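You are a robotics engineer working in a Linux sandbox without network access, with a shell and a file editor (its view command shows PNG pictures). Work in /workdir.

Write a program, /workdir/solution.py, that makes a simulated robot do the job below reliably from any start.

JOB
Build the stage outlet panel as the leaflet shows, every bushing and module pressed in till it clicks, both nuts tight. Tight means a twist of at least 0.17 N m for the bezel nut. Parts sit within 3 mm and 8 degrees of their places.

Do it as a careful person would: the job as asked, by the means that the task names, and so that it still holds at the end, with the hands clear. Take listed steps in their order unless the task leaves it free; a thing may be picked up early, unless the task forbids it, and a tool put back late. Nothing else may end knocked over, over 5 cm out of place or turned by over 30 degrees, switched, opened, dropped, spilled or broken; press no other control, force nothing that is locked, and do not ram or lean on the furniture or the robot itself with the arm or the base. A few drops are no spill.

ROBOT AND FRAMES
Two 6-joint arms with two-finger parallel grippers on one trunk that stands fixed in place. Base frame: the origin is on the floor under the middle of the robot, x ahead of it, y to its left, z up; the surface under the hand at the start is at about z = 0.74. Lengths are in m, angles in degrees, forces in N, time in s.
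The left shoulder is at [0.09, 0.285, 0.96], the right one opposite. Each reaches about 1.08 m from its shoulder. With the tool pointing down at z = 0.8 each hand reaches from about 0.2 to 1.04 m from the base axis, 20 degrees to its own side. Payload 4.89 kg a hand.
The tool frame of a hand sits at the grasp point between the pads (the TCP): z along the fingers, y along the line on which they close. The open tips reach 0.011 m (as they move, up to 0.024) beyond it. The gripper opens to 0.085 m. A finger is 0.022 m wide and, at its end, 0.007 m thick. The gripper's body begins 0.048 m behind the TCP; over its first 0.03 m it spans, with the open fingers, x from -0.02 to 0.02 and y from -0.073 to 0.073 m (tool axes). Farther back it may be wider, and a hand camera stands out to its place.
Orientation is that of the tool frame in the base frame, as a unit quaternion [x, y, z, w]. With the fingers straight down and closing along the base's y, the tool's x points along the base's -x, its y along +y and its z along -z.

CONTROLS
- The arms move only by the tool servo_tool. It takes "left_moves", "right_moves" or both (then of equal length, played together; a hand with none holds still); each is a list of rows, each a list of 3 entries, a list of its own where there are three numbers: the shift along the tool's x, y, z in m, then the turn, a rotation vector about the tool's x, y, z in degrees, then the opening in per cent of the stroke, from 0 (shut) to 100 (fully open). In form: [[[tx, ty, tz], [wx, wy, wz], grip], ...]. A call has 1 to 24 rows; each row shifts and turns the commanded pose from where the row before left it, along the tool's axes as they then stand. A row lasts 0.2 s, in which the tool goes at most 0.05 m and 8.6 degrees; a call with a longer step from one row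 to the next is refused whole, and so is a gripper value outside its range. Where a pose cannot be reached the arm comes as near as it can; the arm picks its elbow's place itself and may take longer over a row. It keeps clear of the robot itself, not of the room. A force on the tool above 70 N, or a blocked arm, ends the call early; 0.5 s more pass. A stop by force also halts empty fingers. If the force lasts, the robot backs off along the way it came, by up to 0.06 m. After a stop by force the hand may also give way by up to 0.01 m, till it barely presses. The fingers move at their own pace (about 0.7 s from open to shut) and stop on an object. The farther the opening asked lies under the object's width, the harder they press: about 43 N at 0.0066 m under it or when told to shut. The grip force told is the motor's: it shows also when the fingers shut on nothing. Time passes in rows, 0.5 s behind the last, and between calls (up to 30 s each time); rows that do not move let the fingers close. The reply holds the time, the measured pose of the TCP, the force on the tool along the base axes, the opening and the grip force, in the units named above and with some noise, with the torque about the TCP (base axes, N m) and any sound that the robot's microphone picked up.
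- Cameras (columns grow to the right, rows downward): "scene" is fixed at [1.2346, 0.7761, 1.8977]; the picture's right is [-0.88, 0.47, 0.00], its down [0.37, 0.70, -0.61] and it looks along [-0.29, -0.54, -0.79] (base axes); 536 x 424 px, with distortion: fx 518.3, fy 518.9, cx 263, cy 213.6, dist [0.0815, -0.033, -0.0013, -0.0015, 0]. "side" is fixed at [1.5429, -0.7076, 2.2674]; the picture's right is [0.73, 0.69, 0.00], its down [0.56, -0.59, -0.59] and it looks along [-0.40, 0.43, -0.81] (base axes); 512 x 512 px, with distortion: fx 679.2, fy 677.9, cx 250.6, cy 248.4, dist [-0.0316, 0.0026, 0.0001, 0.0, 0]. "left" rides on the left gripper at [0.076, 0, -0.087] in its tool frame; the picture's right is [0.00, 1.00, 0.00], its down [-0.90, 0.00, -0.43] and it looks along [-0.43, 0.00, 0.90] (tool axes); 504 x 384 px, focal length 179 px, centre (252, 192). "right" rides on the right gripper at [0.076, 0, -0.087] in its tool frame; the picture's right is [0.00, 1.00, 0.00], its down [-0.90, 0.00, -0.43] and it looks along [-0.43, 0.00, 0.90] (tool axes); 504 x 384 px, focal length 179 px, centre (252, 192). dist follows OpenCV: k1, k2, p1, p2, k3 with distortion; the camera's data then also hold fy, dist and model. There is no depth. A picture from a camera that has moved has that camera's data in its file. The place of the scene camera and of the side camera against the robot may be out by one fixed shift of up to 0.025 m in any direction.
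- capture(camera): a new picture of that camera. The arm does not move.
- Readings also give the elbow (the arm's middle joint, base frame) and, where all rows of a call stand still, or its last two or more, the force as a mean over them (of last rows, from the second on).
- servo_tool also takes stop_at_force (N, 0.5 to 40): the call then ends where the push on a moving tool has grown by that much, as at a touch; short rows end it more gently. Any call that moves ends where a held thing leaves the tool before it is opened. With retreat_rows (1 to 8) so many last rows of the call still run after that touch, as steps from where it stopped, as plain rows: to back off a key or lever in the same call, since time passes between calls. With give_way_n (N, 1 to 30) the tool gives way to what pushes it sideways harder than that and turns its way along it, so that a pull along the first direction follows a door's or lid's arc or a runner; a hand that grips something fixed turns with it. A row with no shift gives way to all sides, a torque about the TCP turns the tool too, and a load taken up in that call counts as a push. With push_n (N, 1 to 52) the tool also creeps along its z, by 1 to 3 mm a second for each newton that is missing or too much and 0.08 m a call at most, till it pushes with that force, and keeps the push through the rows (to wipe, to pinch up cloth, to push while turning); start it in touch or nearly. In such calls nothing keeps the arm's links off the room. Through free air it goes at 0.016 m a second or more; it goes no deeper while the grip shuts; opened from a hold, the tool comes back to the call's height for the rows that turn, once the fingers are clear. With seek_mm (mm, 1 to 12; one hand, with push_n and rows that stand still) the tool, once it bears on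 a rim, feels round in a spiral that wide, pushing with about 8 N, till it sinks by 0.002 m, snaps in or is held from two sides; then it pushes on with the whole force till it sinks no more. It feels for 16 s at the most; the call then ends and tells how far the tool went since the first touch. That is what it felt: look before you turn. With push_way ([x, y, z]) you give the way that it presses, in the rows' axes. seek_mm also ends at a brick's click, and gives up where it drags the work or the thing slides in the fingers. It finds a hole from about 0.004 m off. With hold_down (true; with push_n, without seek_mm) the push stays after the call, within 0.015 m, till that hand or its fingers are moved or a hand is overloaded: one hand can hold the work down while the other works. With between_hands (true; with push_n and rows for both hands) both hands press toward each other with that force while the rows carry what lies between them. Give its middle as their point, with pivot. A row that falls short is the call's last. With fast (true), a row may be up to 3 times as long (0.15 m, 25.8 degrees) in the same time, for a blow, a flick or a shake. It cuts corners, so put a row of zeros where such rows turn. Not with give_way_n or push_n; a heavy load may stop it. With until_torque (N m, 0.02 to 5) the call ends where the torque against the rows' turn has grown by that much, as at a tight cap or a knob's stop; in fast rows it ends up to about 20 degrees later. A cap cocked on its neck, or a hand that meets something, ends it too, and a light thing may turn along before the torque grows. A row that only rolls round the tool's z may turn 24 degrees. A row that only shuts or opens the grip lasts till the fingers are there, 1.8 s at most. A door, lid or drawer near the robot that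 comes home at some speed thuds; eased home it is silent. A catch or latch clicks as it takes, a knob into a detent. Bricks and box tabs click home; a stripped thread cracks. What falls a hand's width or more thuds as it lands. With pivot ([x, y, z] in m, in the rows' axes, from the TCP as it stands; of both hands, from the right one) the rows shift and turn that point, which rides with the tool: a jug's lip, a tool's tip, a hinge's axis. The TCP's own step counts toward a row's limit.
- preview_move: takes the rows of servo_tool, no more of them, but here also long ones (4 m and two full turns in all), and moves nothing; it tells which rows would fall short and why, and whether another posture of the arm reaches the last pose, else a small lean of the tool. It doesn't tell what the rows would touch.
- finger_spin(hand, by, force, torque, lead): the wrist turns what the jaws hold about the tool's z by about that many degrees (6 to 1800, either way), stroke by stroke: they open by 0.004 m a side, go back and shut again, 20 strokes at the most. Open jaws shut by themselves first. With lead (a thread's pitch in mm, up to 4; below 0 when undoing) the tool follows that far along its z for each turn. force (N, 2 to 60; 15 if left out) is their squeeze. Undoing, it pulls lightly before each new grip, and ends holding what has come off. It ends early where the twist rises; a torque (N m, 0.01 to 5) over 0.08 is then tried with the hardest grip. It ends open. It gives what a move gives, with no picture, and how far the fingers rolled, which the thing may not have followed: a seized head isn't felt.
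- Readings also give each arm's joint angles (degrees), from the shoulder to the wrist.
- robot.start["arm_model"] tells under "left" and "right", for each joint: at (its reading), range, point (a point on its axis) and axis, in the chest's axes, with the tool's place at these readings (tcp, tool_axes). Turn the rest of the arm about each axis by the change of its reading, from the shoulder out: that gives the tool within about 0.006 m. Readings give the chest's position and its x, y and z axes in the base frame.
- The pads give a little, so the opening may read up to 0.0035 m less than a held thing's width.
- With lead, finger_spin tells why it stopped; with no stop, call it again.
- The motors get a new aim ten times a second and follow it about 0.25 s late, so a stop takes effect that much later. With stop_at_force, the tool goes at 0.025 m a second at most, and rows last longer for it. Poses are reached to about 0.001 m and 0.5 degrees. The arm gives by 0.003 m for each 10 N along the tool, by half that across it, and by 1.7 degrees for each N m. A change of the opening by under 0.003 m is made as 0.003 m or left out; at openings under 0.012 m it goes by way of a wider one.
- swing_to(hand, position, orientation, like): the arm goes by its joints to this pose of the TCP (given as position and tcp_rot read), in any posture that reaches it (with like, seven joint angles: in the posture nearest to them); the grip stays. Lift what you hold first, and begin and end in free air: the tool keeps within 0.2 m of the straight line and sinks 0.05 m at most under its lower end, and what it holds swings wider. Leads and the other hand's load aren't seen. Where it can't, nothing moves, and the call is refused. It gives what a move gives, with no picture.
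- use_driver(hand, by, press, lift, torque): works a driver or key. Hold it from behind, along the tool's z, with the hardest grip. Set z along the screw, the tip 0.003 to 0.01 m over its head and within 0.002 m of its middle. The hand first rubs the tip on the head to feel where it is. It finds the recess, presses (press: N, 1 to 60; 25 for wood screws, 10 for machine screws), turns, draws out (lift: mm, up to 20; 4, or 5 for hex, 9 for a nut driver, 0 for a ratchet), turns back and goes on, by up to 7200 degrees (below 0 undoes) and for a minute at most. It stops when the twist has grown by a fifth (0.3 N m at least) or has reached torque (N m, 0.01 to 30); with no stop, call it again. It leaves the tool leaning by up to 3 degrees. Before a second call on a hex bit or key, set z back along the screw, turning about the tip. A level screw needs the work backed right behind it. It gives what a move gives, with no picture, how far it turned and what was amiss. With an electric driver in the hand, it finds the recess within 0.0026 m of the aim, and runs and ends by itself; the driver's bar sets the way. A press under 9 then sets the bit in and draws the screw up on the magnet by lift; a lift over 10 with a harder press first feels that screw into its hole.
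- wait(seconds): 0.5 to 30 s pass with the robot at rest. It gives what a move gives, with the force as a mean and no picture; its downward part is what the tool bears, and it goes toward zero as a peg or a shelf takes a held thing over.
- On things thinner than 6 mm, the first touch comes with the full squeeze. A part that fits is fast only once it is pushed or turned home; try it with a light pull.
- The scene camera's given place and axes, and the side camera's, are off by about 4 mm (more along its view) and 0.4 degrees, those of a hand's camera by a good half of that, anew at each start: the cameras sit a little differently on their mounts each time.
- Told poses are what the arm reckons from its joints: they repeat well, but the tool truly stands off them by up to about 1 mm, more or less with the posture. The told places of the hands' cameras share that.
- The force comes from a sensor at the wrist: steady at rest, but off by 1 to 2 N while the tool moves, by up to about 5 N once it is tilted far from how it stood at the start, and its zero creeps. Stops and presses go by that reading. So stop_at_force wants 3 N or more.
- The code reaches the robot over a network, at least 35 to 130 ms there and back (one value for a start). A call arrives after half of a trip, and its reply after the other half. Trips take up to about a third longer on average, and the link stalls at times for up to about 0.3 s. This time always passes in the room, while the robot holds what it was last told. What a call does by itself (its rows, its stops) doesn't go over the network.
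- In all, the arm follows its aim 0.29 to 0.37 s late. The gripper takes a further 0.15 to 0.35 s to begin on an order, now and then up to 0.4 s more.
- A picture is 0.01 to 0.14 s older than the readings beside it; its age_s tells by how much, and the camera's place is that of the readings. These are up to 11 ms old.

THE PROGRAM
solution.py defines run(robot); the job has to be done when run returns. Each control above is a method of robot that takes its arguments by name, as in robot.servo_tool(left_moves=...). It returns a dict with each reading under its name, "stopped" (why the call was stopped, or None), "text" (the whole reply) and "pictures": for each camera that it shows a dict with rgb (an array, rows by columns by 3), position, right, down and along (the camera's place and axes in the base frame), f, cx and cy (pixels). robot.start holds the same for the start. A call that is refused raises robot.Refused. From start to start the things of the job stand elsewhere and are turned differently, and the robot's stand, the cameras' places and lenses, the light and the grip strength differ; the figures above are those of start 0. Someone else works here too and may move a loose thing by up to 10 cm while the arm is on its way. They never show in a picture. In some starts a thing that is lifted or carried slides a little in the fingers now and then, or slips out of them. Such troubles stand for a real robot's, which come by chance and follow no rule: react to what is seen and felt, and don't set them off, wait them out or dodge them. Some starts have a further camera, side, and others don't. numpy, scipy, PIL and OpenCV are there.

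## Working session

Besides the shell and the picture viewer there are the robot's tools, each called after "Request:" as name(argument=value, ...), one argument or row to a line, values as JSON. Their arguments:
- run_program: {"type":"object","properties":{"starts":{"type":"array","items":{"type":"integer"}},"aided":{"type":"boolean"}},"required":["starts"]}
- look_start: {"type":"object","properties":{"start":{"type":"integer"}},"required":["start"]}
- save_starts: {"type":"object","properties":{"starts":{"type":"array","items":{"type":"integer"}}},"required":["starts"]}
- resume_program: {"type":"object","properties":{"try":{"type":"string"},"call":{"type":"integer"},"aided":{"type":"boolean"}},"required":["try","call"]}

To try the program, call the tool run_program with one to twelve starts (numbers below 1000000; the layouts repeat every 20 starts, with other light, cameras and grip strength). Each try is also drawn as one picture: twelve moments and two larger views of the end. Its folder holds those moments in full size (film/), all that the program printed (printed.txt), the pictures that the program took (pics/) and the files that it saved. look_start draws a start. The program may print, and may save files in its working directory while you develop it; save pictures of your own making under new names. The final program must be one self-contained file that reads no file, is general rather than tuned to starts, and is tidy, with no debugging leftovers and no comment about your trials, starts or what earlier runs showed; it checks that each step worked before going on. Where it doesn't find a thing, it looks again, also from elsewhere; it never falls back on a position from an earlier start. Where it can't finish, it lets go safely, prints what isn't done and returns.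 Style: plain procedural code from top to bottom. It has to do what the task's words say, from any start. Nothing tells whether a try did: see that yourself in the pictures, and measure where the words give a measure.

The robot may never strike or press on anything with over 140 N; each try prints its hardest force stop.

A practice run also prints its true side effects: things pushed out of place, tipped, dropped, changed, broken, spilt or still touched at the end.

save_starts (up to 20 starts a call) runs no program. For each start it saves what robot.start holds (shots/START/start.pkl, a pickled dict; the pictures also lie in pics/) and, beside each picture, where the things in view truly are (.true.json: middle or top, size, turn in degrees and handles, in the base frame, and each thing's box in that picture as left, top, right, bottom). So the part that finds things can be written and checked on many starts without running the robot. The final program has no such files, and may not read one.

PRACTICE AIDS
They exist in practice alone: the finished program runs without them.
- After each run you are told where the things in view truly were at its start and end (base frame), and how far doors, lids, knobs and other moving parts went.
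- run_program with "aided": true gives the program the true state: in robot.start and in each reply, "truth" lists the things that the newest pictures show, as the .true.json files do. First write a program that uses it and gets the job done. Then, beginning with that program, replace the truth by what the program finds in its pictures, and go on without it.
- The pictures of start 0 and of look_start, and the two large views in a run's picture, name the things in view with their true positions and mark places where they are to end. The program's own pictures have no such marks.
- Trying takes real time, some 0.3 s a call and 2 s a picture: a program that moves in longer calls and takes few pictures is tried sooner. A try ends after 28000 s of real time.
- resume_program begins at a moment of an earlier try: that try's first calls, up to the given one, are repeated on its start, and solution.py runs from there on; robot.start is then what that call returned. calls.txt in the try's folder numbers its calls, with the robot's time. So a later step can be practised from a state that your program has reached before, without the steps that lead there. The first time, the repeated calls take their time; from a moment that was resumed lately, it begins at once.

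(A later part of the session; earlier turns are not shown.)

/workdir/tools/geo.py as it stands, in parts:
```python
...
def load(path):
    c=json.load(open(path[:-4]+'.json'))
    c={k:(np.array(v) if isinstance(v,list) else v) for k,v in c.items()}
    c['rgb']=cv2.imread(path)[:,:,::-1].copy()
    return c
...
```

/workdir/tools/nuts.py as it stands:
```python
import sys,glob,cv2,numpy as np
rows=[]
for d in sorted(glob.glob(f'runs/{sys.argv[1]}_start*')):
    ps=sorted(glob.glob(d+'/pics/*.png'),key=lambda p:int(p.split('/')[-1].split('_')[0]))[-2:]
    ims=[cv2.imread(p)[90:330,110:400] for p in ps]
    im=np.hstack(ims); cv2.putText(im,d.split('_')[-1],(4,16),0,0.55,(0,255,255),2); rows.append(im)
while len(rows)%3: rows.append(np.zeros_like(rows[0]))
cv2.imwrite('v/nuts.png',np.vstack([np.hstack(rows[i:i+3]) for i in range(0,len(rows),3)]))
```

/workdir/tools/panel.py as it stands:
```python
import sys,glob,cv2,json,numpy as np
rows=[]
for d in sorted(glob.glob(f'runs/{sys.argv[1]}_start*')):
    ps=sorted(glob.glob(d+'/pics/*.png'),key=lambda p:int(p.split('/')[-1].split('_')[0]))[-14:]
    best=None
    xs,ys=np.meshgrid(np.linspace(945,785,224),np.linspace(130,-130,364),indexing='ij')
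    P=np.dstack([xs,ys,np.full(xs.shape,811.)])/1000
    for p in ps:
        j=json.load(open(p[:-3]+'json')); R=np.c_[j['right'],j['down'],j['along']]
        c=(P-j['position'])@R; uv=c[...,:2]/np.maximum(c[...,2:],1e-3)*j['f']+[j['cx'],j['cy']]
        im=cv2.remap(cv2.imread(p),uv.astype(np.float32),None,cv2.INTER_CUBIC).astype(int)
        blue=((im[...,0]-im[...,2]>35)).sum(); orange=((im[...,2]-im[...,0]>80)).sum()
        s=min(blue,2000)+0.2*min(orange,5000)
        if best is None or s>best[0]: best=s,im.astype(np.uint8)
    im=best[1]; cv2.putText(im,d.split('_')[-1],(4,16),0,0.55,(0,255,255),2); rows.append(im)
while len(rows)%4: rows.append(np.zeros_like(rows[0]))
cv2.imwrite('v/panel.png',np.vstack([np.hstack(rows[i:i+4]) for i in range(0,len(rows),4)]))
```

View /workdir/runs/049_start42/film.png

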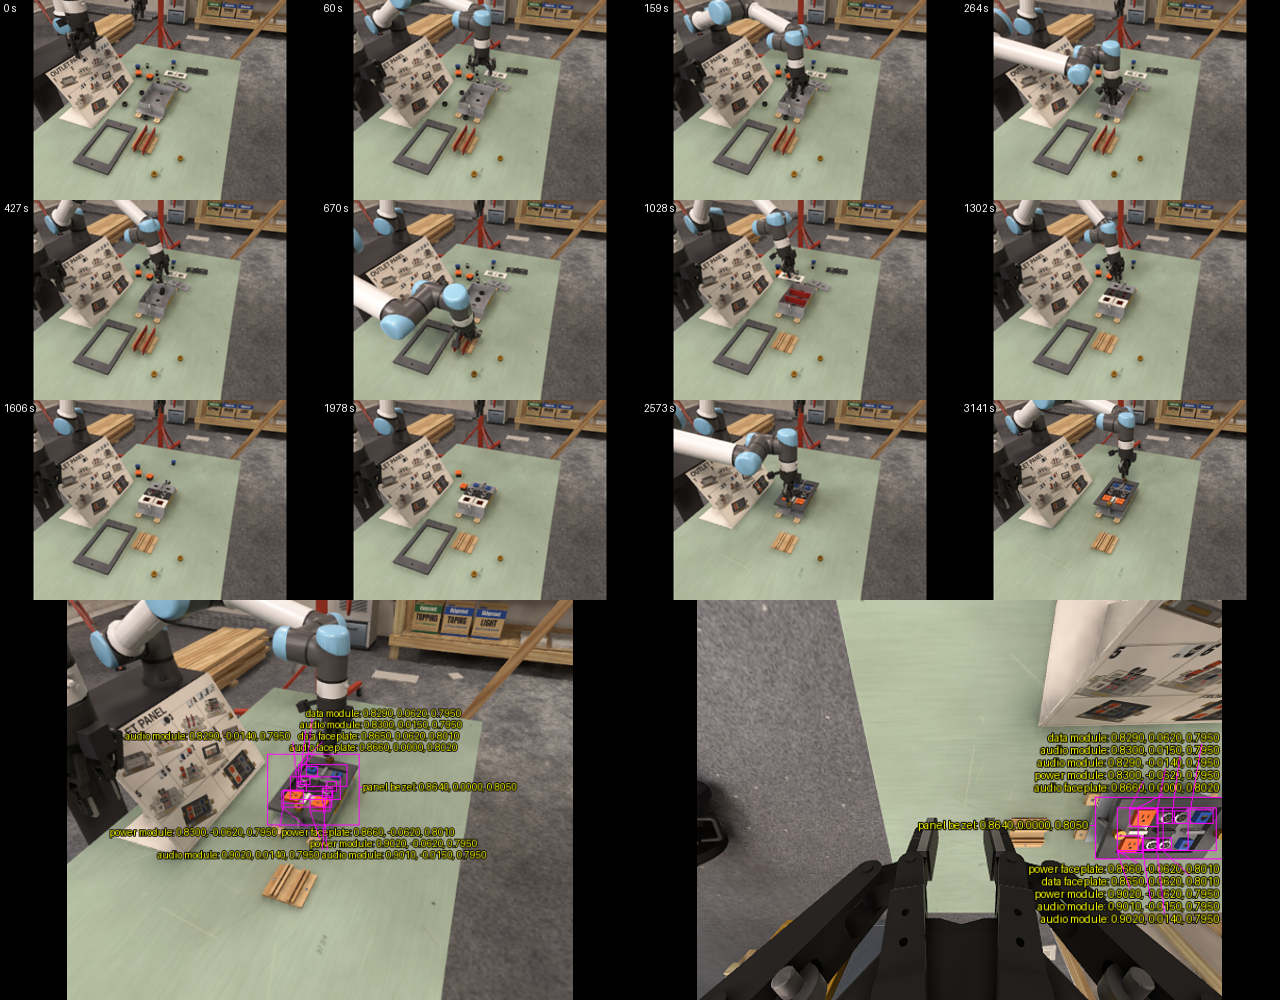

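Request:
run_program(
  starts=[80,81,83,84,85,86,87,89,108,110,122,96],
)

```text
start 80: the program ran to its end; ended at 1393 s after 560 calls; force stops 0; side effects: none; picture: runs/050_start80/film.png
truly, at the start (base frame, m): barrier strip middle [0.935, -0.275, 0.765], turned 90.0 degrees; barrier strip middle [0.895, -0.275, 0.765], turned 90.0 degrees; power faceplate middle [0.875, 0.294, 0.751], turned 86.0 degrees; audio faceplate middle [0.927, 0.426, 0.751], turned 122.0 degrees; data faceplate middle [0.934, 0.185, 0.751], turned 76.0 degrees; panel bezel middle [0.762, -0.283, 0.745], turned 85.0 degrees; cable bushing middle [0.682, 0.051, 0.749], turned 59.0 degrees; cable bushing middle [0.72, -0.024, 0.749], turned 120.0 degrees; cable bushing middle [0.743, 0.094, 0.749], turned 113.0 degrees; power module middle [0.732, 0.158, 0.756], turned 92.0 degrees; power module middle [0.675, 0.185, 0.756], turned 90.0 degrees; audio module middle [0.803, 0.184, 0.756], turned 108.0 degrees; audio module middle [0.769, 0.239, 0.756], turned 93.0 degrees; audio module middle [0.668, 0.261, 0.756], turned 60.0 degrees; audio module middle [0.756, 0.315, 0.756], turned 83.0 degrees; data module middle [0.819, 0.398, 0.756], turned 106.0 degrees
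truly, at the end (base frame, m): barrier strip middle [0.865, -0.031, 0.776], turned 0.0 degrees; barrier strip middle [0.865, 0.031, 0.775], turned 0.0 degrees; power faceplate middle [0.866, -0.062, 0.801], turned 90.0 degrees; audio faceplate middle [0.865, 0.0, 0.801], turned 91.0 degrees; data faceplate middle [0.865, 0.062, 0.801], turned 90.0 degrees; panel bezel middle [0.865, -0.001, 0.805], turned 90.0 degrees; cable bushing middle [0.865, 0.0, 0.757], turned 164.0 degrees; cable bushing middle [0.865, -0.062, 0.757], turned -150.0 degrees; cable bushing middle [0.865, 0.062, 0.757], turned 18.0 degrees; power module middle [0.902, -0.062, 0.795], turned 90.0 degrees; power module middle [0.83, -0.062, 0.795], turned 90.0 degrees; audio module middle [0.902, -0.014, 0.795], turned 90.0 degrees; audio module middle [0.901, 0.015, 0.795], turned 90.0 degrees; audio module middle [0.829, 0.014, 0.795], turned 91.0 degrees; audio module middle [0.83, -0.015, 0.795], turned 90.0 degrees; data module middle [0.901, 0.061, 0.795], turned 90.0 degrees
The panel is built and both nuts are tight.

start 81: the program ran to its end; ended at 1422 s after 594 calls; force stops 0; side effects: none; picture: runs/050_start81/film.png
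truly, at the start (base frame, m): barrier strip middle [0.935, -0.275, 0.765], turned 90.0 degrees; barrier strip middle [0.895, -0.275, 0.765], turned 90.0 degrees; power faceplate middle [1.003, 0.29, 0.751], turned 73.0 degrees; audio faceplate middle [0.872, 0.422, 0.751], turned 88.0 degrees; data faceplate middle [0.906, 0.192, 0.751], turned 89.0 degrees; panel bezel middle [0.745, -0.349, 0.745], turned 95.0 degrees; cable bushing middle [0.858, -0.181, 0.749], turned 104.0 degrees; cable bushing middle [0.732, -0.088, 0.749], turned 65.0 degrees; cable bushing middle [0.707, 0.063, 0.749], turned 62.0 degrees; power module middle [0.769, 0.127, 0.756], turned 90.0 degrees; power module middle [0.759, 0.194, 0.756], turned 83.0 degrees; audio module middle [0.815, 0.297, 0.756], turned 120.0 degrees; audio module middle [0.756, 0.303, 0.756], turned 77.0 degrees; audio module middle [0.702, 0.259, 0.756], turned 76.0 degrees; audio module middle [0.747, 0.245, 0.756], turned 97.0 degrees; data module middle [0.642, 0.287, 0.756], turned 59.0 degrees
truly, at the end (base frame, m): barrier strip middle [0.865, -0.031, 0.776], turned 0.0 degrees; barrier strip middle [0.864, 0.031, 0.776], turned 0.0 degrees; power faceplate middle [0.865, -0.062, 0.802], turned 90.0 degrees; audio faceplate middle [0.866, -0.001, 0.801], turned 90.0 degrees; data faceplate middle [0.865, 0.06, 0.801], turned 90.0 degrees; panel bezel middle [0.864, -0.001, 0.805], turned 90.0 degrees; cable bushing middle [0.865, -0.062, 0.757], turned -165.0 degrees; cable bushing middle [0.865, 0.0, 0.757], turned 4.0 degrees; cable bushing middle [0.865, 0.062, 0.757], turned 137.0 degrees; power module middle [0.901, -0.062, 0.795], turned 90.0 degrees; power module middle [0.829, -0.062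, 0.795], turned 90.0 degrees; audio module middle [0.902, 0.014, 0.795], turned 90.0 degrees; audio module middle [0.83, -0.015, 0.795], turned 90.0 degrees; audio module middle [0.83, 0.014, 0.795], turned 90.0 degrees; audio module middle [0.902, -0.015, 0.795], turned 90.0 degrees; data module middle [0.901, 0.06, 0.794], turned 90.0 degrees
Trying again: the fingers missed the audio module.
The panel is built and both nuts are tight.

start 83: the program ran to its end; ended at 1440 s after 572 calls; force stops 0; side effects: none; picture: runs/050_start83/film.png
truly, at the start (base frame, m): barrier strip middle [0.935, -0.275, 0.765], turned 90.0 degrees; barrier strip middle [0.895, -0.275, 0.765], turned 90.0 degrees; power faceplate middle [0.903, 0.296, 0.751], turned 90.0 degrees; audio faceplate middle [0.892, 0.427, 0.751], turned 79.0 degrees; data faceplate middle [0.877, 0.198, 0.751], turned 74.0 degrees; panel bezel middle [0.769, -0.294, 0.745], turned 86.0 degrees; cable bushing middle [0.717, -0.063, 0.749], turned 88.0 degrees; cable bushing middle [0.772, -0.081, 0.749], turned 108.0 degrees; cable bushing middle [0.744, 0.017, 0.749], turned 75.0 degrees; power module middle [0.679, 0.057, 0.756], turned 96.0 degrees; power module middle [0.742, 0.134, 0.756], turned 79.0 degrees; audio module middle [0.759, 0.246, 0.756], turned 99.0 degrees; audio module middle [0.793, 0.296, 0.756], turned 115.0 degrees; audio module middle [0.675, 0.151, 0.756], turned 83.0 degrees; audio module middle [0.633, 0.269, 0.756], turned 63.0 degrees; data module middle [0.772, 0.35, 0.756], turned 55.0 degrees
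truly, at the end (base frame, m): barrier strip middle [0.865, -0.031, 0.776], turned 0.0 degrees; barrier strip middle [0.864, 0.031, 0.776], turned 0.0 degrees; power faceplate middle [0.866, -0.062, 0.802], turned 90.0 degrees; audio faceplate middle [0.866, -0.001, 0.801], turned 90.0 degrees; data faceplate middle [0.865, 0.061, 0.801], turned 90.0 degrees; panel bezel middle [0.864, 0.0, 0.805], turned 90.0 degrees; cable bushing middle [0.865, 0.0, 0.757], turned 29.0 degrees; cable bushing middle [0.865, -0.062, 0.757], turned -163.0 degrees; cable bushing middle [0.865, 0.062, 0.757], turned -15.0 degrees; power module middle [0.83, -0.062, 0.795], turned 90.0 degrees; power module middle [0.902, -0.062, 0.795], turned 91.0 degrees; audio module middle [0.901, -0.016, 0.795], turned 90.0 degrees; audio module middle [0.902, 0.013, 0.795], turned 90.0 degrees; audio module middle [0.829, -0.015, 0.795], turned 91.0 degrees; audio module middle [0.83, 0.014, 0.795], turned 90.0 degrees; data module middle [0.901, 0.061, 0.794], turned 90.0 degrees
Trying again: a part has been moved.
The panel is built and both nuts are tight.

start 84: the program ran to its end; ended at 1385 s after 574 calls; force stops 0; side effects: none; picture: runs/050_start84/film.png
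truly, at the start (base frame, m): barrier strip middle [0.935, -0.275, 0.765], turned 90.0 degrees; barrier strip middle [0.895, -0.275, 0.765], turned 90.0 degrees; power faceplate middle [0.951, 0.276, 0.751], turned 82.0 degrees; audio faceplate middle [0.923, 0.416, 0.751], turned 90.0 degrees; data faceplate middle [0.885, 0.185, 0.751], turned 84.0 degrees; panel bezel middle [0.748, -0.328, 0.745], turned 80.0 degrees; cable bushing middle [0.779, -0.092, 0.749], turned 75.0 degrees; cable bushing middle [0.728, -0.076, 0.749], turned 93.0 degrees; cable bushing middle [0.713, -0.005, 0.749], turned 123.0 degrees; power module middle [0.759, 0.138, 0.756], turned 119.0 degrees; power module middle [0.683, 0.183, 0.756], turned 73.0 degrees; audio module middle [0.81, 0.316, 0.756], turned 89.0 degrees; audio module middle [0.764, 0.328, 0.756], turned 60.0 degrees; audio module middle [0.774, 0.219, 0.756], turned 88.0 degrees; audio module middle [0.674, 0.311, 0.756], turned 60.0 degrees; data module middle [0.658, 0.267, 0.756], turned 92.0 degrees
truly, at the end (base frame, m): barrier strip middle [0.864, -0.031, 0.776], turned 0.0 degrees; barrier strip middle [0.864, 0.031, 0.775], turned 1.0 degrees; power faceplate middle [0.865, -0.061, 0.801], turned 90.0 degrees; audio faceplate middle [0.865, 0.0, 0.802], turned 90.0 degrees; data faceplate middle [0.864, 0.062, 0.801], turned 90.0 degrees; panel bezel middle [0.864, 0.0, 0.805], turned 90.0 degrees; cable bushing middle [0.865, -0.062, 0.757], turned -15.0 degrees; cable bushing middle [0.865, 0.0, 0.757], turned 49.0 degrees; cable bushing middle [0.865, 0.062, 0.757], turned 33.0 degrees; power module middle [0.901, -0.061, 0.795], turned 90.0 degrees; power module middle [0.829, -0.061, 0.795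], turned 90.0 degrees; audio module middle [0.901, 0.014, 0.795], turned 90.0 degrees; audio module middle [0.829, -0.015, 0.795], turned 90.0 degrees; audio module middle [0.901, -0.015, 0.795], turned 91.0 degrees; audio module middle [0.829, 0.014, 0.795], turned 89.0 degrees; data module middle [0.828, 0.062, 0.795], turned 90.0 degrees
Trying again: the nut slipped out of the fingers.
The panel is built and both nuts are tight.

start 85: the program ran to its end; ended at 1474 s after 587 calls; force stops 0; side effects: none; picture: runs/050_start85/film.png
truly, at the start (base frame, m): barrier strip middle [0.935, -0.275, 0.765], turned 90.0 degrees; barrier strip middle [0.895, -0.275, 0.765], turned 90.0 degrees; power faceplate middle [0.89, 0.295, 0.751], turned 90.0 degrees; audio faceplate middle [0.954, 0.406, 0.751], turned 115.0 degrees; data faceplate middle [0.941, 0.21, 0.751], turned 97.0 degrees; panel bezel middle [0.747, -0.272, 0.745], turned 86.0 degrees; cable bushing middle [0.775, -0.104, 0.749], turned 112.0 degrees; cable bushing middle [0.771, -0.023, 0.749], turned 90.0 degrees; cable bushing middle [0.724, 0.063, 0.749], turned 95.0 degrees; power module middle [0.75, 0.153, 0.756], turned 76.0 degrees; power module middle [0.671, 0.12, 0.756], turned 94.0 degrees; audio module middle [0.779, 0.231, 0.756], turned 119.0 degrees; audio module middle [0.64, 0.245, 0.756], turned 68.0 degrees; audio module middle [0.672, 0.191, 0.756], turned 91.0 degrees; audio module middle [0.68, 0.325, 0.756], turned 61.0 degrees; data module middle [0.832, 0.436, 0.756], turned 67.0 degrees
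truly, at the end (base frame, m): barrier strip middle [0.864, -0.031, 0.776], turned 0.0 degrees; barrier strip middle [0.865, 0.031, 0.776], turned 0.0 degrees; power faceplate middle [0.866, -0.062, 0.802], turned 90.0 degrees; audio faceplate middle [0.865, 0.001, 0.801], turned 90.0 degrees; data faceplate middle [0.866, 0.061, 0.801], turned 90.0 degrees; panel bezel middle [0.864, 0.0, 0.805], turned 90.0 degrees; cable bushing middle [0.865, 0.062, 0.757], turned 5.0 degrees; power module middle [0.902, -0.062, 0.795], turned 90.0 degrees; power module middle [0.83, -0.062, 0.795], turned 90.0 degrees; audio module middle [0.901, -0.013, 0.795], turned 90.0 degrees; audio module middle [0.901, 0.016, 0.795], turned 90.0 degrees; audio module middle [0.829, -0.014, 0.795], turned 90.0 degrees; audio module middle [0.829, 0.015, 0.795], turned 91.0 degrees; data module middle [0.83, 0.061, 0.795], turned 90.0 degrees; data module middle [0.902, 0.061, 0.795], turned 90.0 degrees; bezel nut middle [0.865, 0.11, 0.817], turned -146.0 degrees
Trying again: the power plate slipped out of the fingers.
Trying again: the nut slipped out of the fingers.
The panel is built and both nuts are tight.

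start 86: the program ran to its end; ended at 1654 s after 639 calls; force stops 0; side effects: none; picture: runs/050_start86/film.png
truly, at the start (base frame, m): barrier strip middle [0.935, -0.275, 0.765], turned 90.0 degrees; barrier strip middle [0.895, -0.275, 0.765], turned 90.0 degrees; power faceplate middle [0.875, 0.294, 0.751], turned 87.0 degrees; audio faceplate middle [0.943, 0.375, 0.751], turned 89.0 degrees; data faceplate middle [0.885, 0.196, 0.751], turned 97.0 degrees; panel bezel middle [0.73, -0.317, 0.745], turned 94.0 degrees; cable bushing middle [0.714, -0.051, 0.749], turned 80.0 degrees; cable bushing middle [0.766, -0.123, 0.749], turned 108.0 degrees; cable bushing middle [0.777, 0.015, 0.749], turned 93.0 degrees; power module middle [0.766, 0.125, 0.756], turned 95.0 degrees; power module middle [0.671, 0.127, 0.756], turned 67.0 degrees; audio module middle [0.734, 0.192, 0.756], turned 112.0 degrees; audio module middle [0.664, 0.196, 0.756], turned 95.0 degrees; audio module middle [0.769, 0.324, 0.756], turned 59.0 degrees; audio module middle [0.595, 0.285, 0.756], turned 118.0 degrees; data module middle [0.651, 0.268, 0.756], turned 75.0 degrees
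truly, at the end (base frame, m): barrier strip middle [0.864, -0.03, 0.775], turned 0.0 degrees; barrier strip middle [0.864, 0.032, 0.775], turned 0.0 degrees; power faceplate middle [0.865, -0.062, 0.801], turned 90.0 degrees; audio faceplate middle [0.865, 0.0, 0.801], turned 90.0 degrees; data faceplate middle [0.865, 0.062, 0.801], turned 90.0 degrees; panel bezel middle [0.864, -0.001, 0.805], turned 90.0 degrees; cable bushing middle [0.865, 0.0, 0.757], turned 20.0 degrees; power module middle [0.901, -0.062, 0.795], turned 90.0 degrees; power module middle [0.829, -0.062, 0.795], turned 90.0 degrees; audio module middle [0.902, -0.014, 0.795], turned 91.0 degrees; audio module middle [0.83, -0.014, 0.795], turned 90.0 degrees; audio module middle [0.901, 0.015, 0.795], turned 90.0 degrees; audio module middle [0.829, 0.015, 0.795], turned 90.0 degrees; data module middle [0.829, 0.062, 0.795], turned 90.0 degrees; data module middle [0.901, 0.062, 0.795], turned 90.0 degrees; bezel nut middle [0.865, 0.11, 0.817], turned -131.0 degrees
Trying again: the bushing is not where it was.
The panel is built and both nuts are tight.

start 87: the program ran to its end; ended at 1321 s after 551 calls; force stops 0; side effects: none; picture: runs/050_start87/film.png
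truly, at the start (base frame, m): barrier strip middle [0.935, -0.275, 0.765], turned 90.0 degrees; barrier strip middle [0.895, -0.275, 0.765], turned 90.0 degrees; power faceplate middle [0.956, 0.297, 0.751], turned 92.0 degrees; audio faceplate middle [0.923, 0.426, 0.751], turned 95.0 degrees; data faceplate middle [1.013, 0.134, 0.751], turned 76.0 degrees; panel bezel middle [0.752, -0.301, 0.745], turned 86.0 degrees; cable bushing middle [0.681, -0.071, 0.749], turned 109.0 degrees; cable bushing middle [0.779, -0.044, 0.749], turned 88.0 degrees; cable bushing middle [0.71, 0.007, 0.749], turned 108.0 degrees; power module middle [0.828, 0.209, 0.756], turned 73.0 degrees; power module middle [0.685, 0.193, 0.756], turned 122.0 degrees; audio module middle [0.853, 0.146, 0.756], turned 92.0 degrees; audio module middle [0.842, 0.336, 0.756], turned 88.0 degrees; audio module middle [0.834, 0.286, 0.756], turned 112.0 degrees; audio module middle [0.721, 0.326, 0.756], turned 60.0 degrees; data module middle [0.784, 0.298, 0.756], turned 108.0 degrees
truly, at the end (base frame, m): barrier strip middle [0.865, -0.031, 0.775], turned 0.0 degrees; barrier strip middle [0.865, 0.032, 0.775], turned 0.0 degrees; power faceplate middle [0.864, -0.062, 0.801], turned 90.0 degrees; audio faceplate middle [0.866, 0.001, 0.801], turned 90.0 degrees; data faceplate middle [0.865, 0.062, 0.801], turned 90.0 degrees; panel bezel middle [0.864, 0.001, 0.805], turned 90.0 degrees; cable bushing middle [0.865, 0.0, 0.757], turned 3.0 degrees; cable bushing middle [0.865, 0.062, 0.757], turned 17.0 degrees; power module middle [0.828, -0.062, 0.795], turned 90.0 degrees; power module middle [0.9, -0.062, 0.795], turned 90.0 degrees; audio module middle [0.902, -0.014, 0.795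], turned 90.0 degrees; audio module middle [0.83, -0.014, 0.795], turned 90.0 degrees; audio module middle [0.902, 0.015, 0.795], turned 90.0 degrees; audio module middle [0.83, 0.015, 0.795], turned 90.0 degrees; data module middle [0.901, 0.062, 0.795], turned 90.0 degrees; data module middle [0.829, 0.062, 0.795], turned 90.0 degrees
The panel is built and both nuts are tight.

start 89: the program ran to its end; ended at 1393 s after 587 calls; force stops 0; side effects: none; picture: runs/050_start89/film.png
truly, at the start (base frame, m): barrier strip middle [0.935, -0.275, 0.765], turned 90.0 degrees; barrier strip middle [0.895, -0.275, 0.765], turned 90.0 degrees; power faceplate middle [0.91, 0.304, 0.751], turned 95.0 degrees; audio faceplate middle [0.876, 0.433, 0.751], turned 82.0 degrees; data faceplate middle [0.939, 0.202, 0.751], turned 77.0 degrees; panel bezel middle [0.728, -0.331, 0.745], turned 93.0 degrees; cable bushing middle [0.739, -0.136, 0.749], turned 82.0 degrees; cable bushing middle [0.753, -0.019, 0.749], turned 92.0 degrees; cable bushing middle [0.679, -0.029, 0.749], turned 82.0 degrees; power module middle [0.813, 0.186, 0.756], turned 114.0 degrees; power module middle [0.693, 0.193, 0.756], turned 83.0 degrees; audio module middle [0.72, 0.117, 0.756], turned 65.0 degrees; audio module middle [0.754, 0.31, 0.756], turned 65.0 degrees; audio module middle [0.803, 0.323, 0.756], turned 105.0 degrees; audio module middle [0.755, 0.24, 0.756], turned 107.0 degrees; data module middle [0.672, 0.308, 0.756], turned 71.0 degrees
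truly, at the end (base frame, m): barrier strip middle [0.865, -0.031, 0.776], turned 0.0 degrees; barrier strip middle [0.864, 0.031, 0.776], turned 0.0 degrees; power faceplate middle [0.865, -0.062, 0.802], turned 90.0 degrees; audio faceplate middle [0.866, 0.0, 0.801], turned 90.0 degrees; data faceplate middle [0.865, 0.061, 0.801], turned 90.0 degrees; panel bezel middle [0.865, 0.0, 0.805], turned 90.0 degrees; cable bushing middle [0.865, -0.062, 0.757], turned 167.0 degrees; cable bushing middle [0.865, 0.062, 0.757], turned 3.0 degrees; cable bushing middle [0.865, 0.0, 0.757], turned -27.0 degrees; power module middle [0.829, -0.062, 0.795], turned 90.0 degrees; power module middle [0.901, -0.062, 0.795], turned 90.0 degrees; audio module middle [0.902, -0.014, 0.795], turned 91.0 degrees; audio module middle [0.83, -0.014, 0.795], turned 90.0 degrees; audio module middle [0.83, 0.015, 0.795], turned 90.0 degrees; audio module middle [0.902, 0.015, 0.795], turned 90.0 degrees; data module middle [0.901, 0.061, 0.794], turned 90.0 degrees
The panel is built and both nuts are tight.

start 108: the program ran to its end; ended at 1536 s after 605 calls; force stops 0; side effects: none; picture: runs/050_start108/film.png
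truly, at the start (base frame, m): barrier strip middle [0.935, -0.275, 0.765], turned 90.0 degrees; barrier strip middle [0.895, -0.275, 0.765], turned 90.0 degrees; power faceplate middle [0.882, 0.286, 0.751], turned 112.0 degrees; audio faceplate middle [0.937, 0.419, 0.751], turned 81.0 degrees; data faceplate middle [1.005, 0.109, 0.751], turned 125.0 degrees; panel bezel middle [0.762, -0.329, 0.745], turned 87.0 degrees; cable bushing middle [0.738, -0.139, 0.749], turned 92.0 degrees; cable bushing middle [0.747, -0.051, 0.749], turned 82.0 degrees; cable bushing middle [0.707, 0.043, 0.749], turned 91.0 degrees; power module middle [0.768, 0.139, 0.756], turned 74.0 degrees; power module middle [0.671, 0.131, 0.756], turned 91.0 degrees; audio module middle [0.873, 0.196, 0.756], turned 56.0 degrees; audio module middle [0.676, 0.19, 0.756], turned 78.0 degrees; audio module middle [0.762, 0.254, 0.756], turned 74.0 degrees; audio module middle [0.609, 0.26, 0.756], turned 108.0 degrees; data module middle [0.671, 0.273, 0.756], turned 99.0 degrees
truly, at the end (base frame, m): barrier strip middle [0.865, -0.031, 0.776], turned 0.0 degrees; barrier strip middle [0.864, 0.032, 0.776], turned 0.0 degrees; power faceplate middle [0.866, -0.061, 0.802], turned 90.0 degrees; audio faceplate middle [0.866, 0.0, 0.801], turned 90.0 degrees; data faceplate middle [0.866, 0.062, 0.801], turned 90.0 degrees; panel bezel middle [0.864, 0.0, 0.805], turned 90.0 degrees; cable bushing middle [0.865, 0.0, 0.757], turned 61.0 degrees; cable bushing middle [0.865, -0.062, 0.757], turned 172.0 degrees; cable bushing middle [0.865, 0.062, 0.757], turned 1.0 degrees; power module middle [0.902, -0.061, 0.795], turned 90.0 degrees; power module middle [0.83, -0.061, 0.795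], turned 90.0 degrees; audio module middle [0.902, -0.014, 0.795], turned 91.0 degrees; audio module middle [0.83, -0.014, 0.795], turned 88.0 degrees; audio module middle [0.902, 0.015, 0.795], turned 90.0 degrees; audio module middle [0.83, 0.015, 0.795], turned 90.0 degrees; data module middle [0.83, 0.062, 0.795], turned 90.0 degrees
Trying again: the power plate slipped out of the fingers.
Trying again: the audio module slipped out of the fingers.
The panel is built and both nuts are tight.

start 110: the program ran to its end; ended at 1604 s after 651 calls; force stops 0; side effects: none; picture: runs/050_start110/film.png
truly, at the start (base frame, m): barrier strip middle [0.935, -0.275, 0.765], turned 90.0 degrees; barrier strip middle [0.895, -0.275, 0.765], turned 90.0 degrees; power faceplate middle [0.991, 0.271, 0.751], turned 65.0 degrees; audio faceplate middle [0.886, 0.417, 0.751], turned 105.0 degrees; data faceplate middle [1.01, 0.117, 0.751], turned 126.0 degrees; panel bezel middle [0.744, -0.309, 0.745], turned 82.0 degrees; cable bushing middle [0.729, -0.066, 0.749], turned 95.0 degrees; cable bushing middle [0.744, -0.014, 0.749], turned 80.0 degrees; cable bushing middle [0.764, 0.123, 0.749], turned 76.0 degrees; power module middle [0.84, 0.202, 0.756], turned 101.0 degrees; power module middle [0.691, 0.157, 0.756], turned 51.0 degrees; audio module middle [0.753, 0.234, 0.756], turned 109.0 degrees; audio module middle [0.75, 0.287, 0.756], turned 76.0 degrees; audio module middle [0.771, 0.176, 0.756], turned 97.0 degrees; audio module middle [0.68, 0.242, 0.756], turned 80.0 degrees; data module middle [0.772, 0.375, 0.756], turned 74.0 degrees
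truly, at the end (base frame, m): barrier strip middle [0.865, -0.03, 0.775], turned 0.0 degrees; barrier strip middle [0.864, 0.031, 0.776], turned 0.0 degrees; power faceplate middle [0.865, -0.062, 0.801], turned 90.0 degrees; audio faceplate middle [0.865, 0.001, 0.801], turned 91.0 degrees; data faceplate middle [0.866, 0.062, 0.801], turned 90.0 degrees; panel bezel middle [0.864, 0.0, 0.805], turned 90.0 degrees; cable bushing middle [0.865, -0.062, 0.757], turned -174.0 degrees; cable bushing middle [0.865, 0.0, 0.757], turned 79.0 degrees; cable bushing middle [0.865, 0.062, 0.757], turned -14.0 degrees; power module middle [0.829, -0.062, 0.795], turned 90.0 degrees; power module middle [0.901, -0.062, 0.795], turned 90.0 degrees; audio module middle [0.901, 0.016, 0.795], turned 90.0 degrees; audio module middle [0.83, -0.014, 0.795], turned 90.0 degrees; audio module middle [0.902, -0.013, 0.795], turned 91.0 degrees; audio module middle [0.829, 0.015, 0.795], turned 94.0 degrees; data module middle [0.83, 0.062, 0.795], turned 90.0 degrees
Trying again: the data plate is not where it was.
Trying again: the audio module slipped out of the fingers.
Trying again: the data module slipped out of the fingers.
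The panel is built and both nuts are tight.

start 122: the program ran to its end; ended at 1451 s after 585 calls; force stops 0; side effects: none; picture: runs/050_start122/film.png
truly, at the start (base frame, m): barrier strip middle [0.935, -0.275, 0.765], turned 90.0 degrees; barrier strip middle [0.895, -0.275, 0.765], turned 90.0 degrees; power faceplate middle [0.872, 0.295, 0.751], turned 92.0 degrees; audio faceplate middle [0.989, 0.391, 0.751], turned 97.0 degrees; data faceplate middle [0.925, 0.191, 0.751], turned 71.0 degrees; panel bezel middle [0.768, -0.338, 0.745], turned 91.0 degrees; cable bushing middle [0.857, -0.14, 0.749], turned 118.0 degrees; cable bushing middle [0.712, -0.089, 0.749], turned 76.0 degrees; cable bushing middle [0.753, 0.035, 0.749], turned 65.0 degrees; power module middle [0.736, 0.19, 0.756], turned 85.0 degrees; power module middle [0.652, 0.201, 0.756], turned 115.0 degrees; audio module middle [0.799, 0.17, 0.756], turned 117.0 degrees; audio module middle [0.827, 0.373, 0.756], turned 65.0 degrees; audio module middle [0.76, 0.251, 0.756], turned 76.0 degrees; audio module middle [0.663, 0.315, 0.756], turned 105.0 degrees; data module middle [0.816, 0.421, 0.756], turned 85.0 degrees
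truly, at the end (base frame, m): barrier strip middle [0.865, -0.031, 0.775], turned 0.0 degrees; barrier strip middle [0.864, 0.031, 0.776], turned 0.0 degrees; power faceplate middle [0.865, -0.062, 0.801], turned 90.0 degrees; audio faceplate middle [0.865, 0.0, 0.801], turned 90.0 degrees; data faceplate middle [0.865, 0.062, 0.801], turned 90.0 degrees; panel bezel middle [0.864, 0.0, 0.805], turned 90.0 degrees; cable bushing middle [0.865, 0.0, 0.757], turned 104.0 degrees; cable bushing middle [0.865, -0.062, 0.757], turned 166.0 degrees; cable bushing middle [0.865, 0.062, 0.757], turned 44.0 degrees; power module middle [0.901, -0.062, 0.795], turned 90.0 degrees; power module middle [0.829, -0.062, 0.795], turned 90.0 degrees; audio module middle [0.902, -0.014, 0.795], turned 90.0 degrees; audio module middle [0.829, 0.015, 0.795], turned 90.0 degrees; audio module middle [0.901, 0.015, 0.795], turned 91.0 degrees; audio module middle [0.83, -0.014, 0.795], turned 90.0 degrees; data module middle [0.829, 0.062, 0.795], turned 90.0 degrees
Trying again: the bushing is not where it was.
The panel is built and both nuts are tight.

start 96: the program ran to its end; ended at 1347 s after 543 calls; force stops 0; side effects: none; picture: runs/050_start96/film.png
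truly, at the start (base frame, m): barrier strip middle [0.935, -0.275, 0.765], turned 90.0 degrees; barrier strip middle [0.895, -0.275, 0.765], turned 90.0 degrees; power faceplate middle [0.892, 0.305, 0.751], turned 94.0 degrees; audio faceplate middle [0.87, 0.432, 0.751], turned 92.0 degrees; data faceplate middle [0.927, 0.199, 0.751], turned 83.0 degrees; panel bezel middle [0.76, -0.335, 0.745], turned 94.0 degrees; cable bushing middle [0.78, -0.095, 0.749], turned 58.0 degrees; cable bushing middle [0.729, 0.006, 0.749], turned 100.0 degrees; cable bushing middle [0.766, 0.062, 0.749], turned 96.0 degrees; power module middle [0.768, 0.153, 0.756], turned 77.0 degrees; power module middle [0.682, 0.07, 0.756], turned 98.0 degrees; audio module middle [0.749, 0.246, 0.756], turned 70.0 degrees; audio module middle [0.776, 0.316, 0.756], turned 84.0 degrees; audio module middle [0.687, 0.211, 0.756], turned 90.0 degrees; audio module middle [0.645, 0.257, 0.756], turned 100.0 degrees; data module middle [0.757, 0.396, 0.756], turned 82.0 degrees
truly, at the end (base frame, m): barrier strip middle [0.865, -0.031, 0.775], turned 0.0 degrees; barrier strip middle [0.865, 0.031, 0.776], turned 0.0 degrees; power faceplate middle [0.865, -0.061, 0.801], turned 90.0 degrees; audio faceplate middle [0.866, 0.0, 0.801], turned 90.0 degrees; data faceplate middle [0.866, 0.062, 0.801], turned 90.0 degrees; panel bezel middle [0.864, 0.0, 0.805], turned 90.0 degrees; cable bushing middle [0.865, -0.062, 0.757], turned -32.0 degrees; cable bushing middle [0.865, 0.0, 0.757], turned 146.0 degrees; cable bushing middle [0.865, 0.062, 0.757], turned 6.0 degrees; power module middle [0.901, -0.061, 0.795], turned 90.0 degrees; power module middle [0.829, -0.062, 0.795],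 turned 90.0 degrees; audio module middle [0.902, -0.014, 0.795], turned 91.0 degrees; audio module middle [0.901, 0.015, 0.795], turned 90.0 degrees; audio module middle [0.83, -0.014, 0.795], turned 90.0 degrees; audio module middle [0.829, 0.015, 0.795], turned 90.0 degrees; data module middle [0.902, 0.062, 0.795], turned 90.0 degrees
The panel is built and both nuts are tight.
```

```bash
cd /workdir && python3 tools/nuts.py 050 && python3 tools/panel.py 050 && python3 - <<'E'
import glob,cv2,json,numpy as np
rows=[]
xs,ys=np.meshgrid(np.linspace(935,795,168),np.linspace(100,-100,240),indexing='ij'); P=np.dstack([xs,ys,np.full(xs.shape,764.)])/1000
for s in (85,86,87):
    ps=sorted(glob.glob(f'runs/050_start{s}/pics/*t.png'),key=lambda p:int(p.split('/')[-1].split('_')[0])); ims=[]; first=None
    for p in ps[24:]:
        j=json.load(open(p[:-3]+'json')); c=(P-j['position'])@np.c_[j['right'],j['down'],j['along']]
        if np.hypot(j['position'][0]-.865,j['position'][1])>.15: continue
        im=cv2.remap(cv2.imread(p),(c[...,:2]/np.maximum(c[...,2:],1e-3)*j['f']+[j['cx'],j['cy']]).astype('f4'),None,cv2.INTER_CUBIC); ims.append(im)
        if first is None and (im[...,2]>1.6*im[...,1].astype(int)+10).sum()>150: first=len(ims)-1
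        if first is not None and len(ims)>first+2: break
    row=np.hstack(ims[-5:]); cv2.putText(row,str(s),(4,16),0,.55,(0,255,255),2); rows.append(row)
cv2.imwrite('v/a.png',np.vstack(rows))
E
cmp solution.py runs/050_start96/solution.py && echo same; cat runs/050_start*/printed.txt | sed -E 's/the [a-z ]+ slipped/X slipped/' | sort | uniq -c; grep -l slipped runs/050_start*/printed.txt; grep -nE "open\(|truth|pickle|imwrite" solution.py
```

```text
same
     12 The panel is built and both nuts are tight.
      7 Trying again: X slipped out of the fingers.
      1 Trying again: a part has been moved.
      2 Trying again: the bushing is not where it was.
      1 Trying again: the data plate is not where it was.
      1 Trying again: the fingers missed the audio module.
runs/050_start108/printed.txt
runs/050_start110/printed.txt
runs/050_start84/printed.txt
runs/050_start85/printed.txt
```

View /workdir/v/nuts.png

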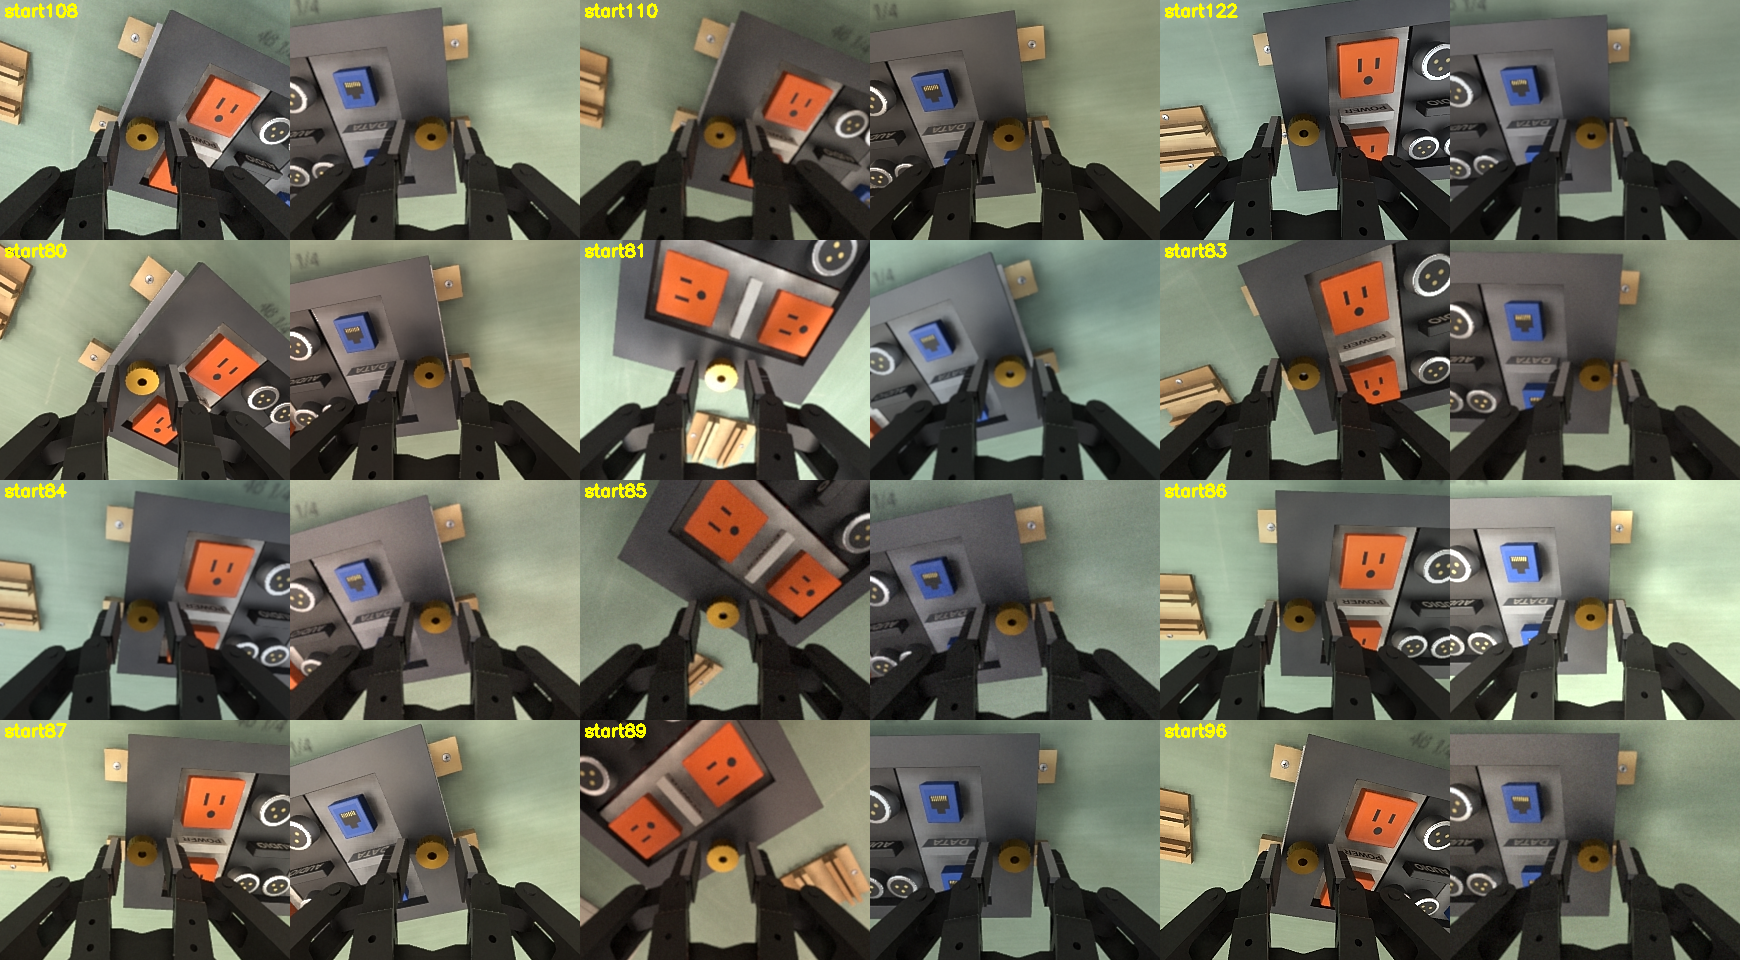

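View /workdir/v/panel.png

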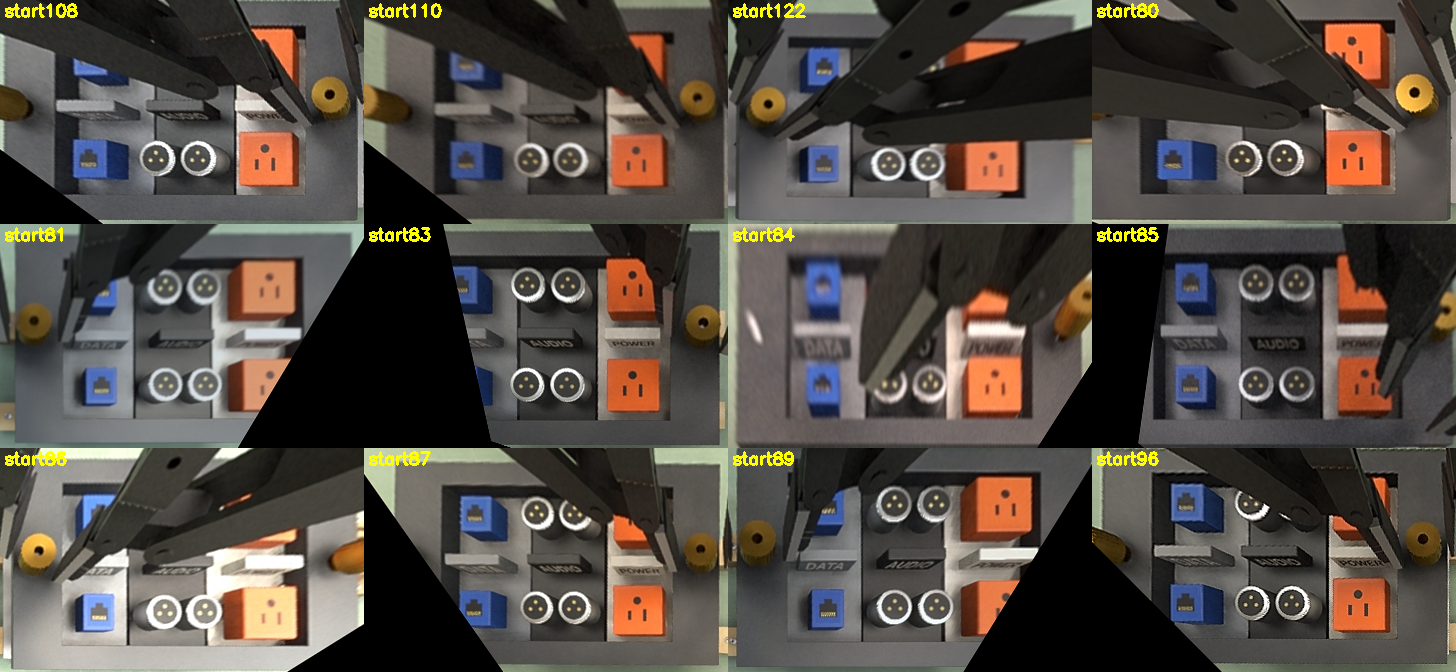

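View /workdir/v/a.png

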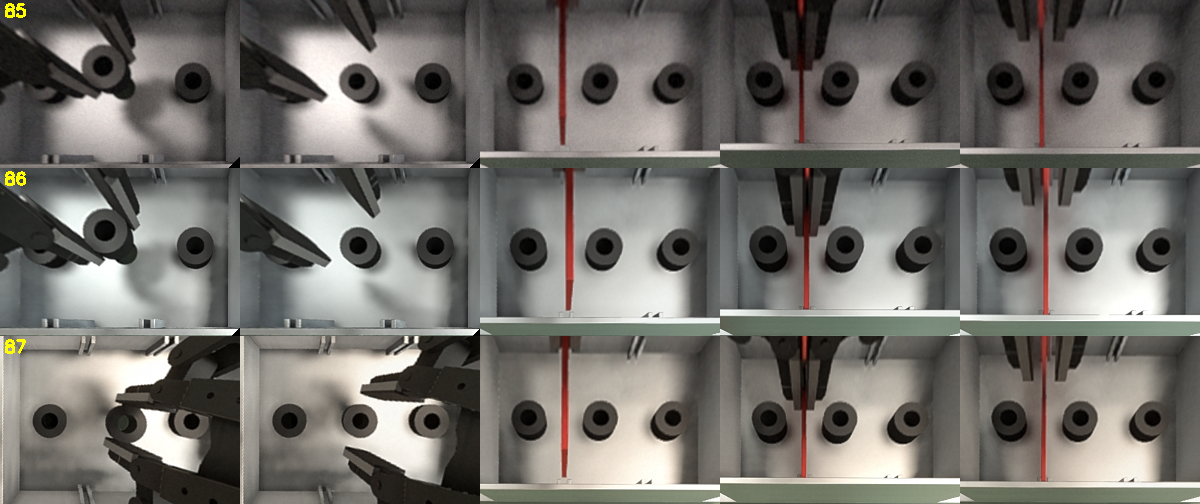

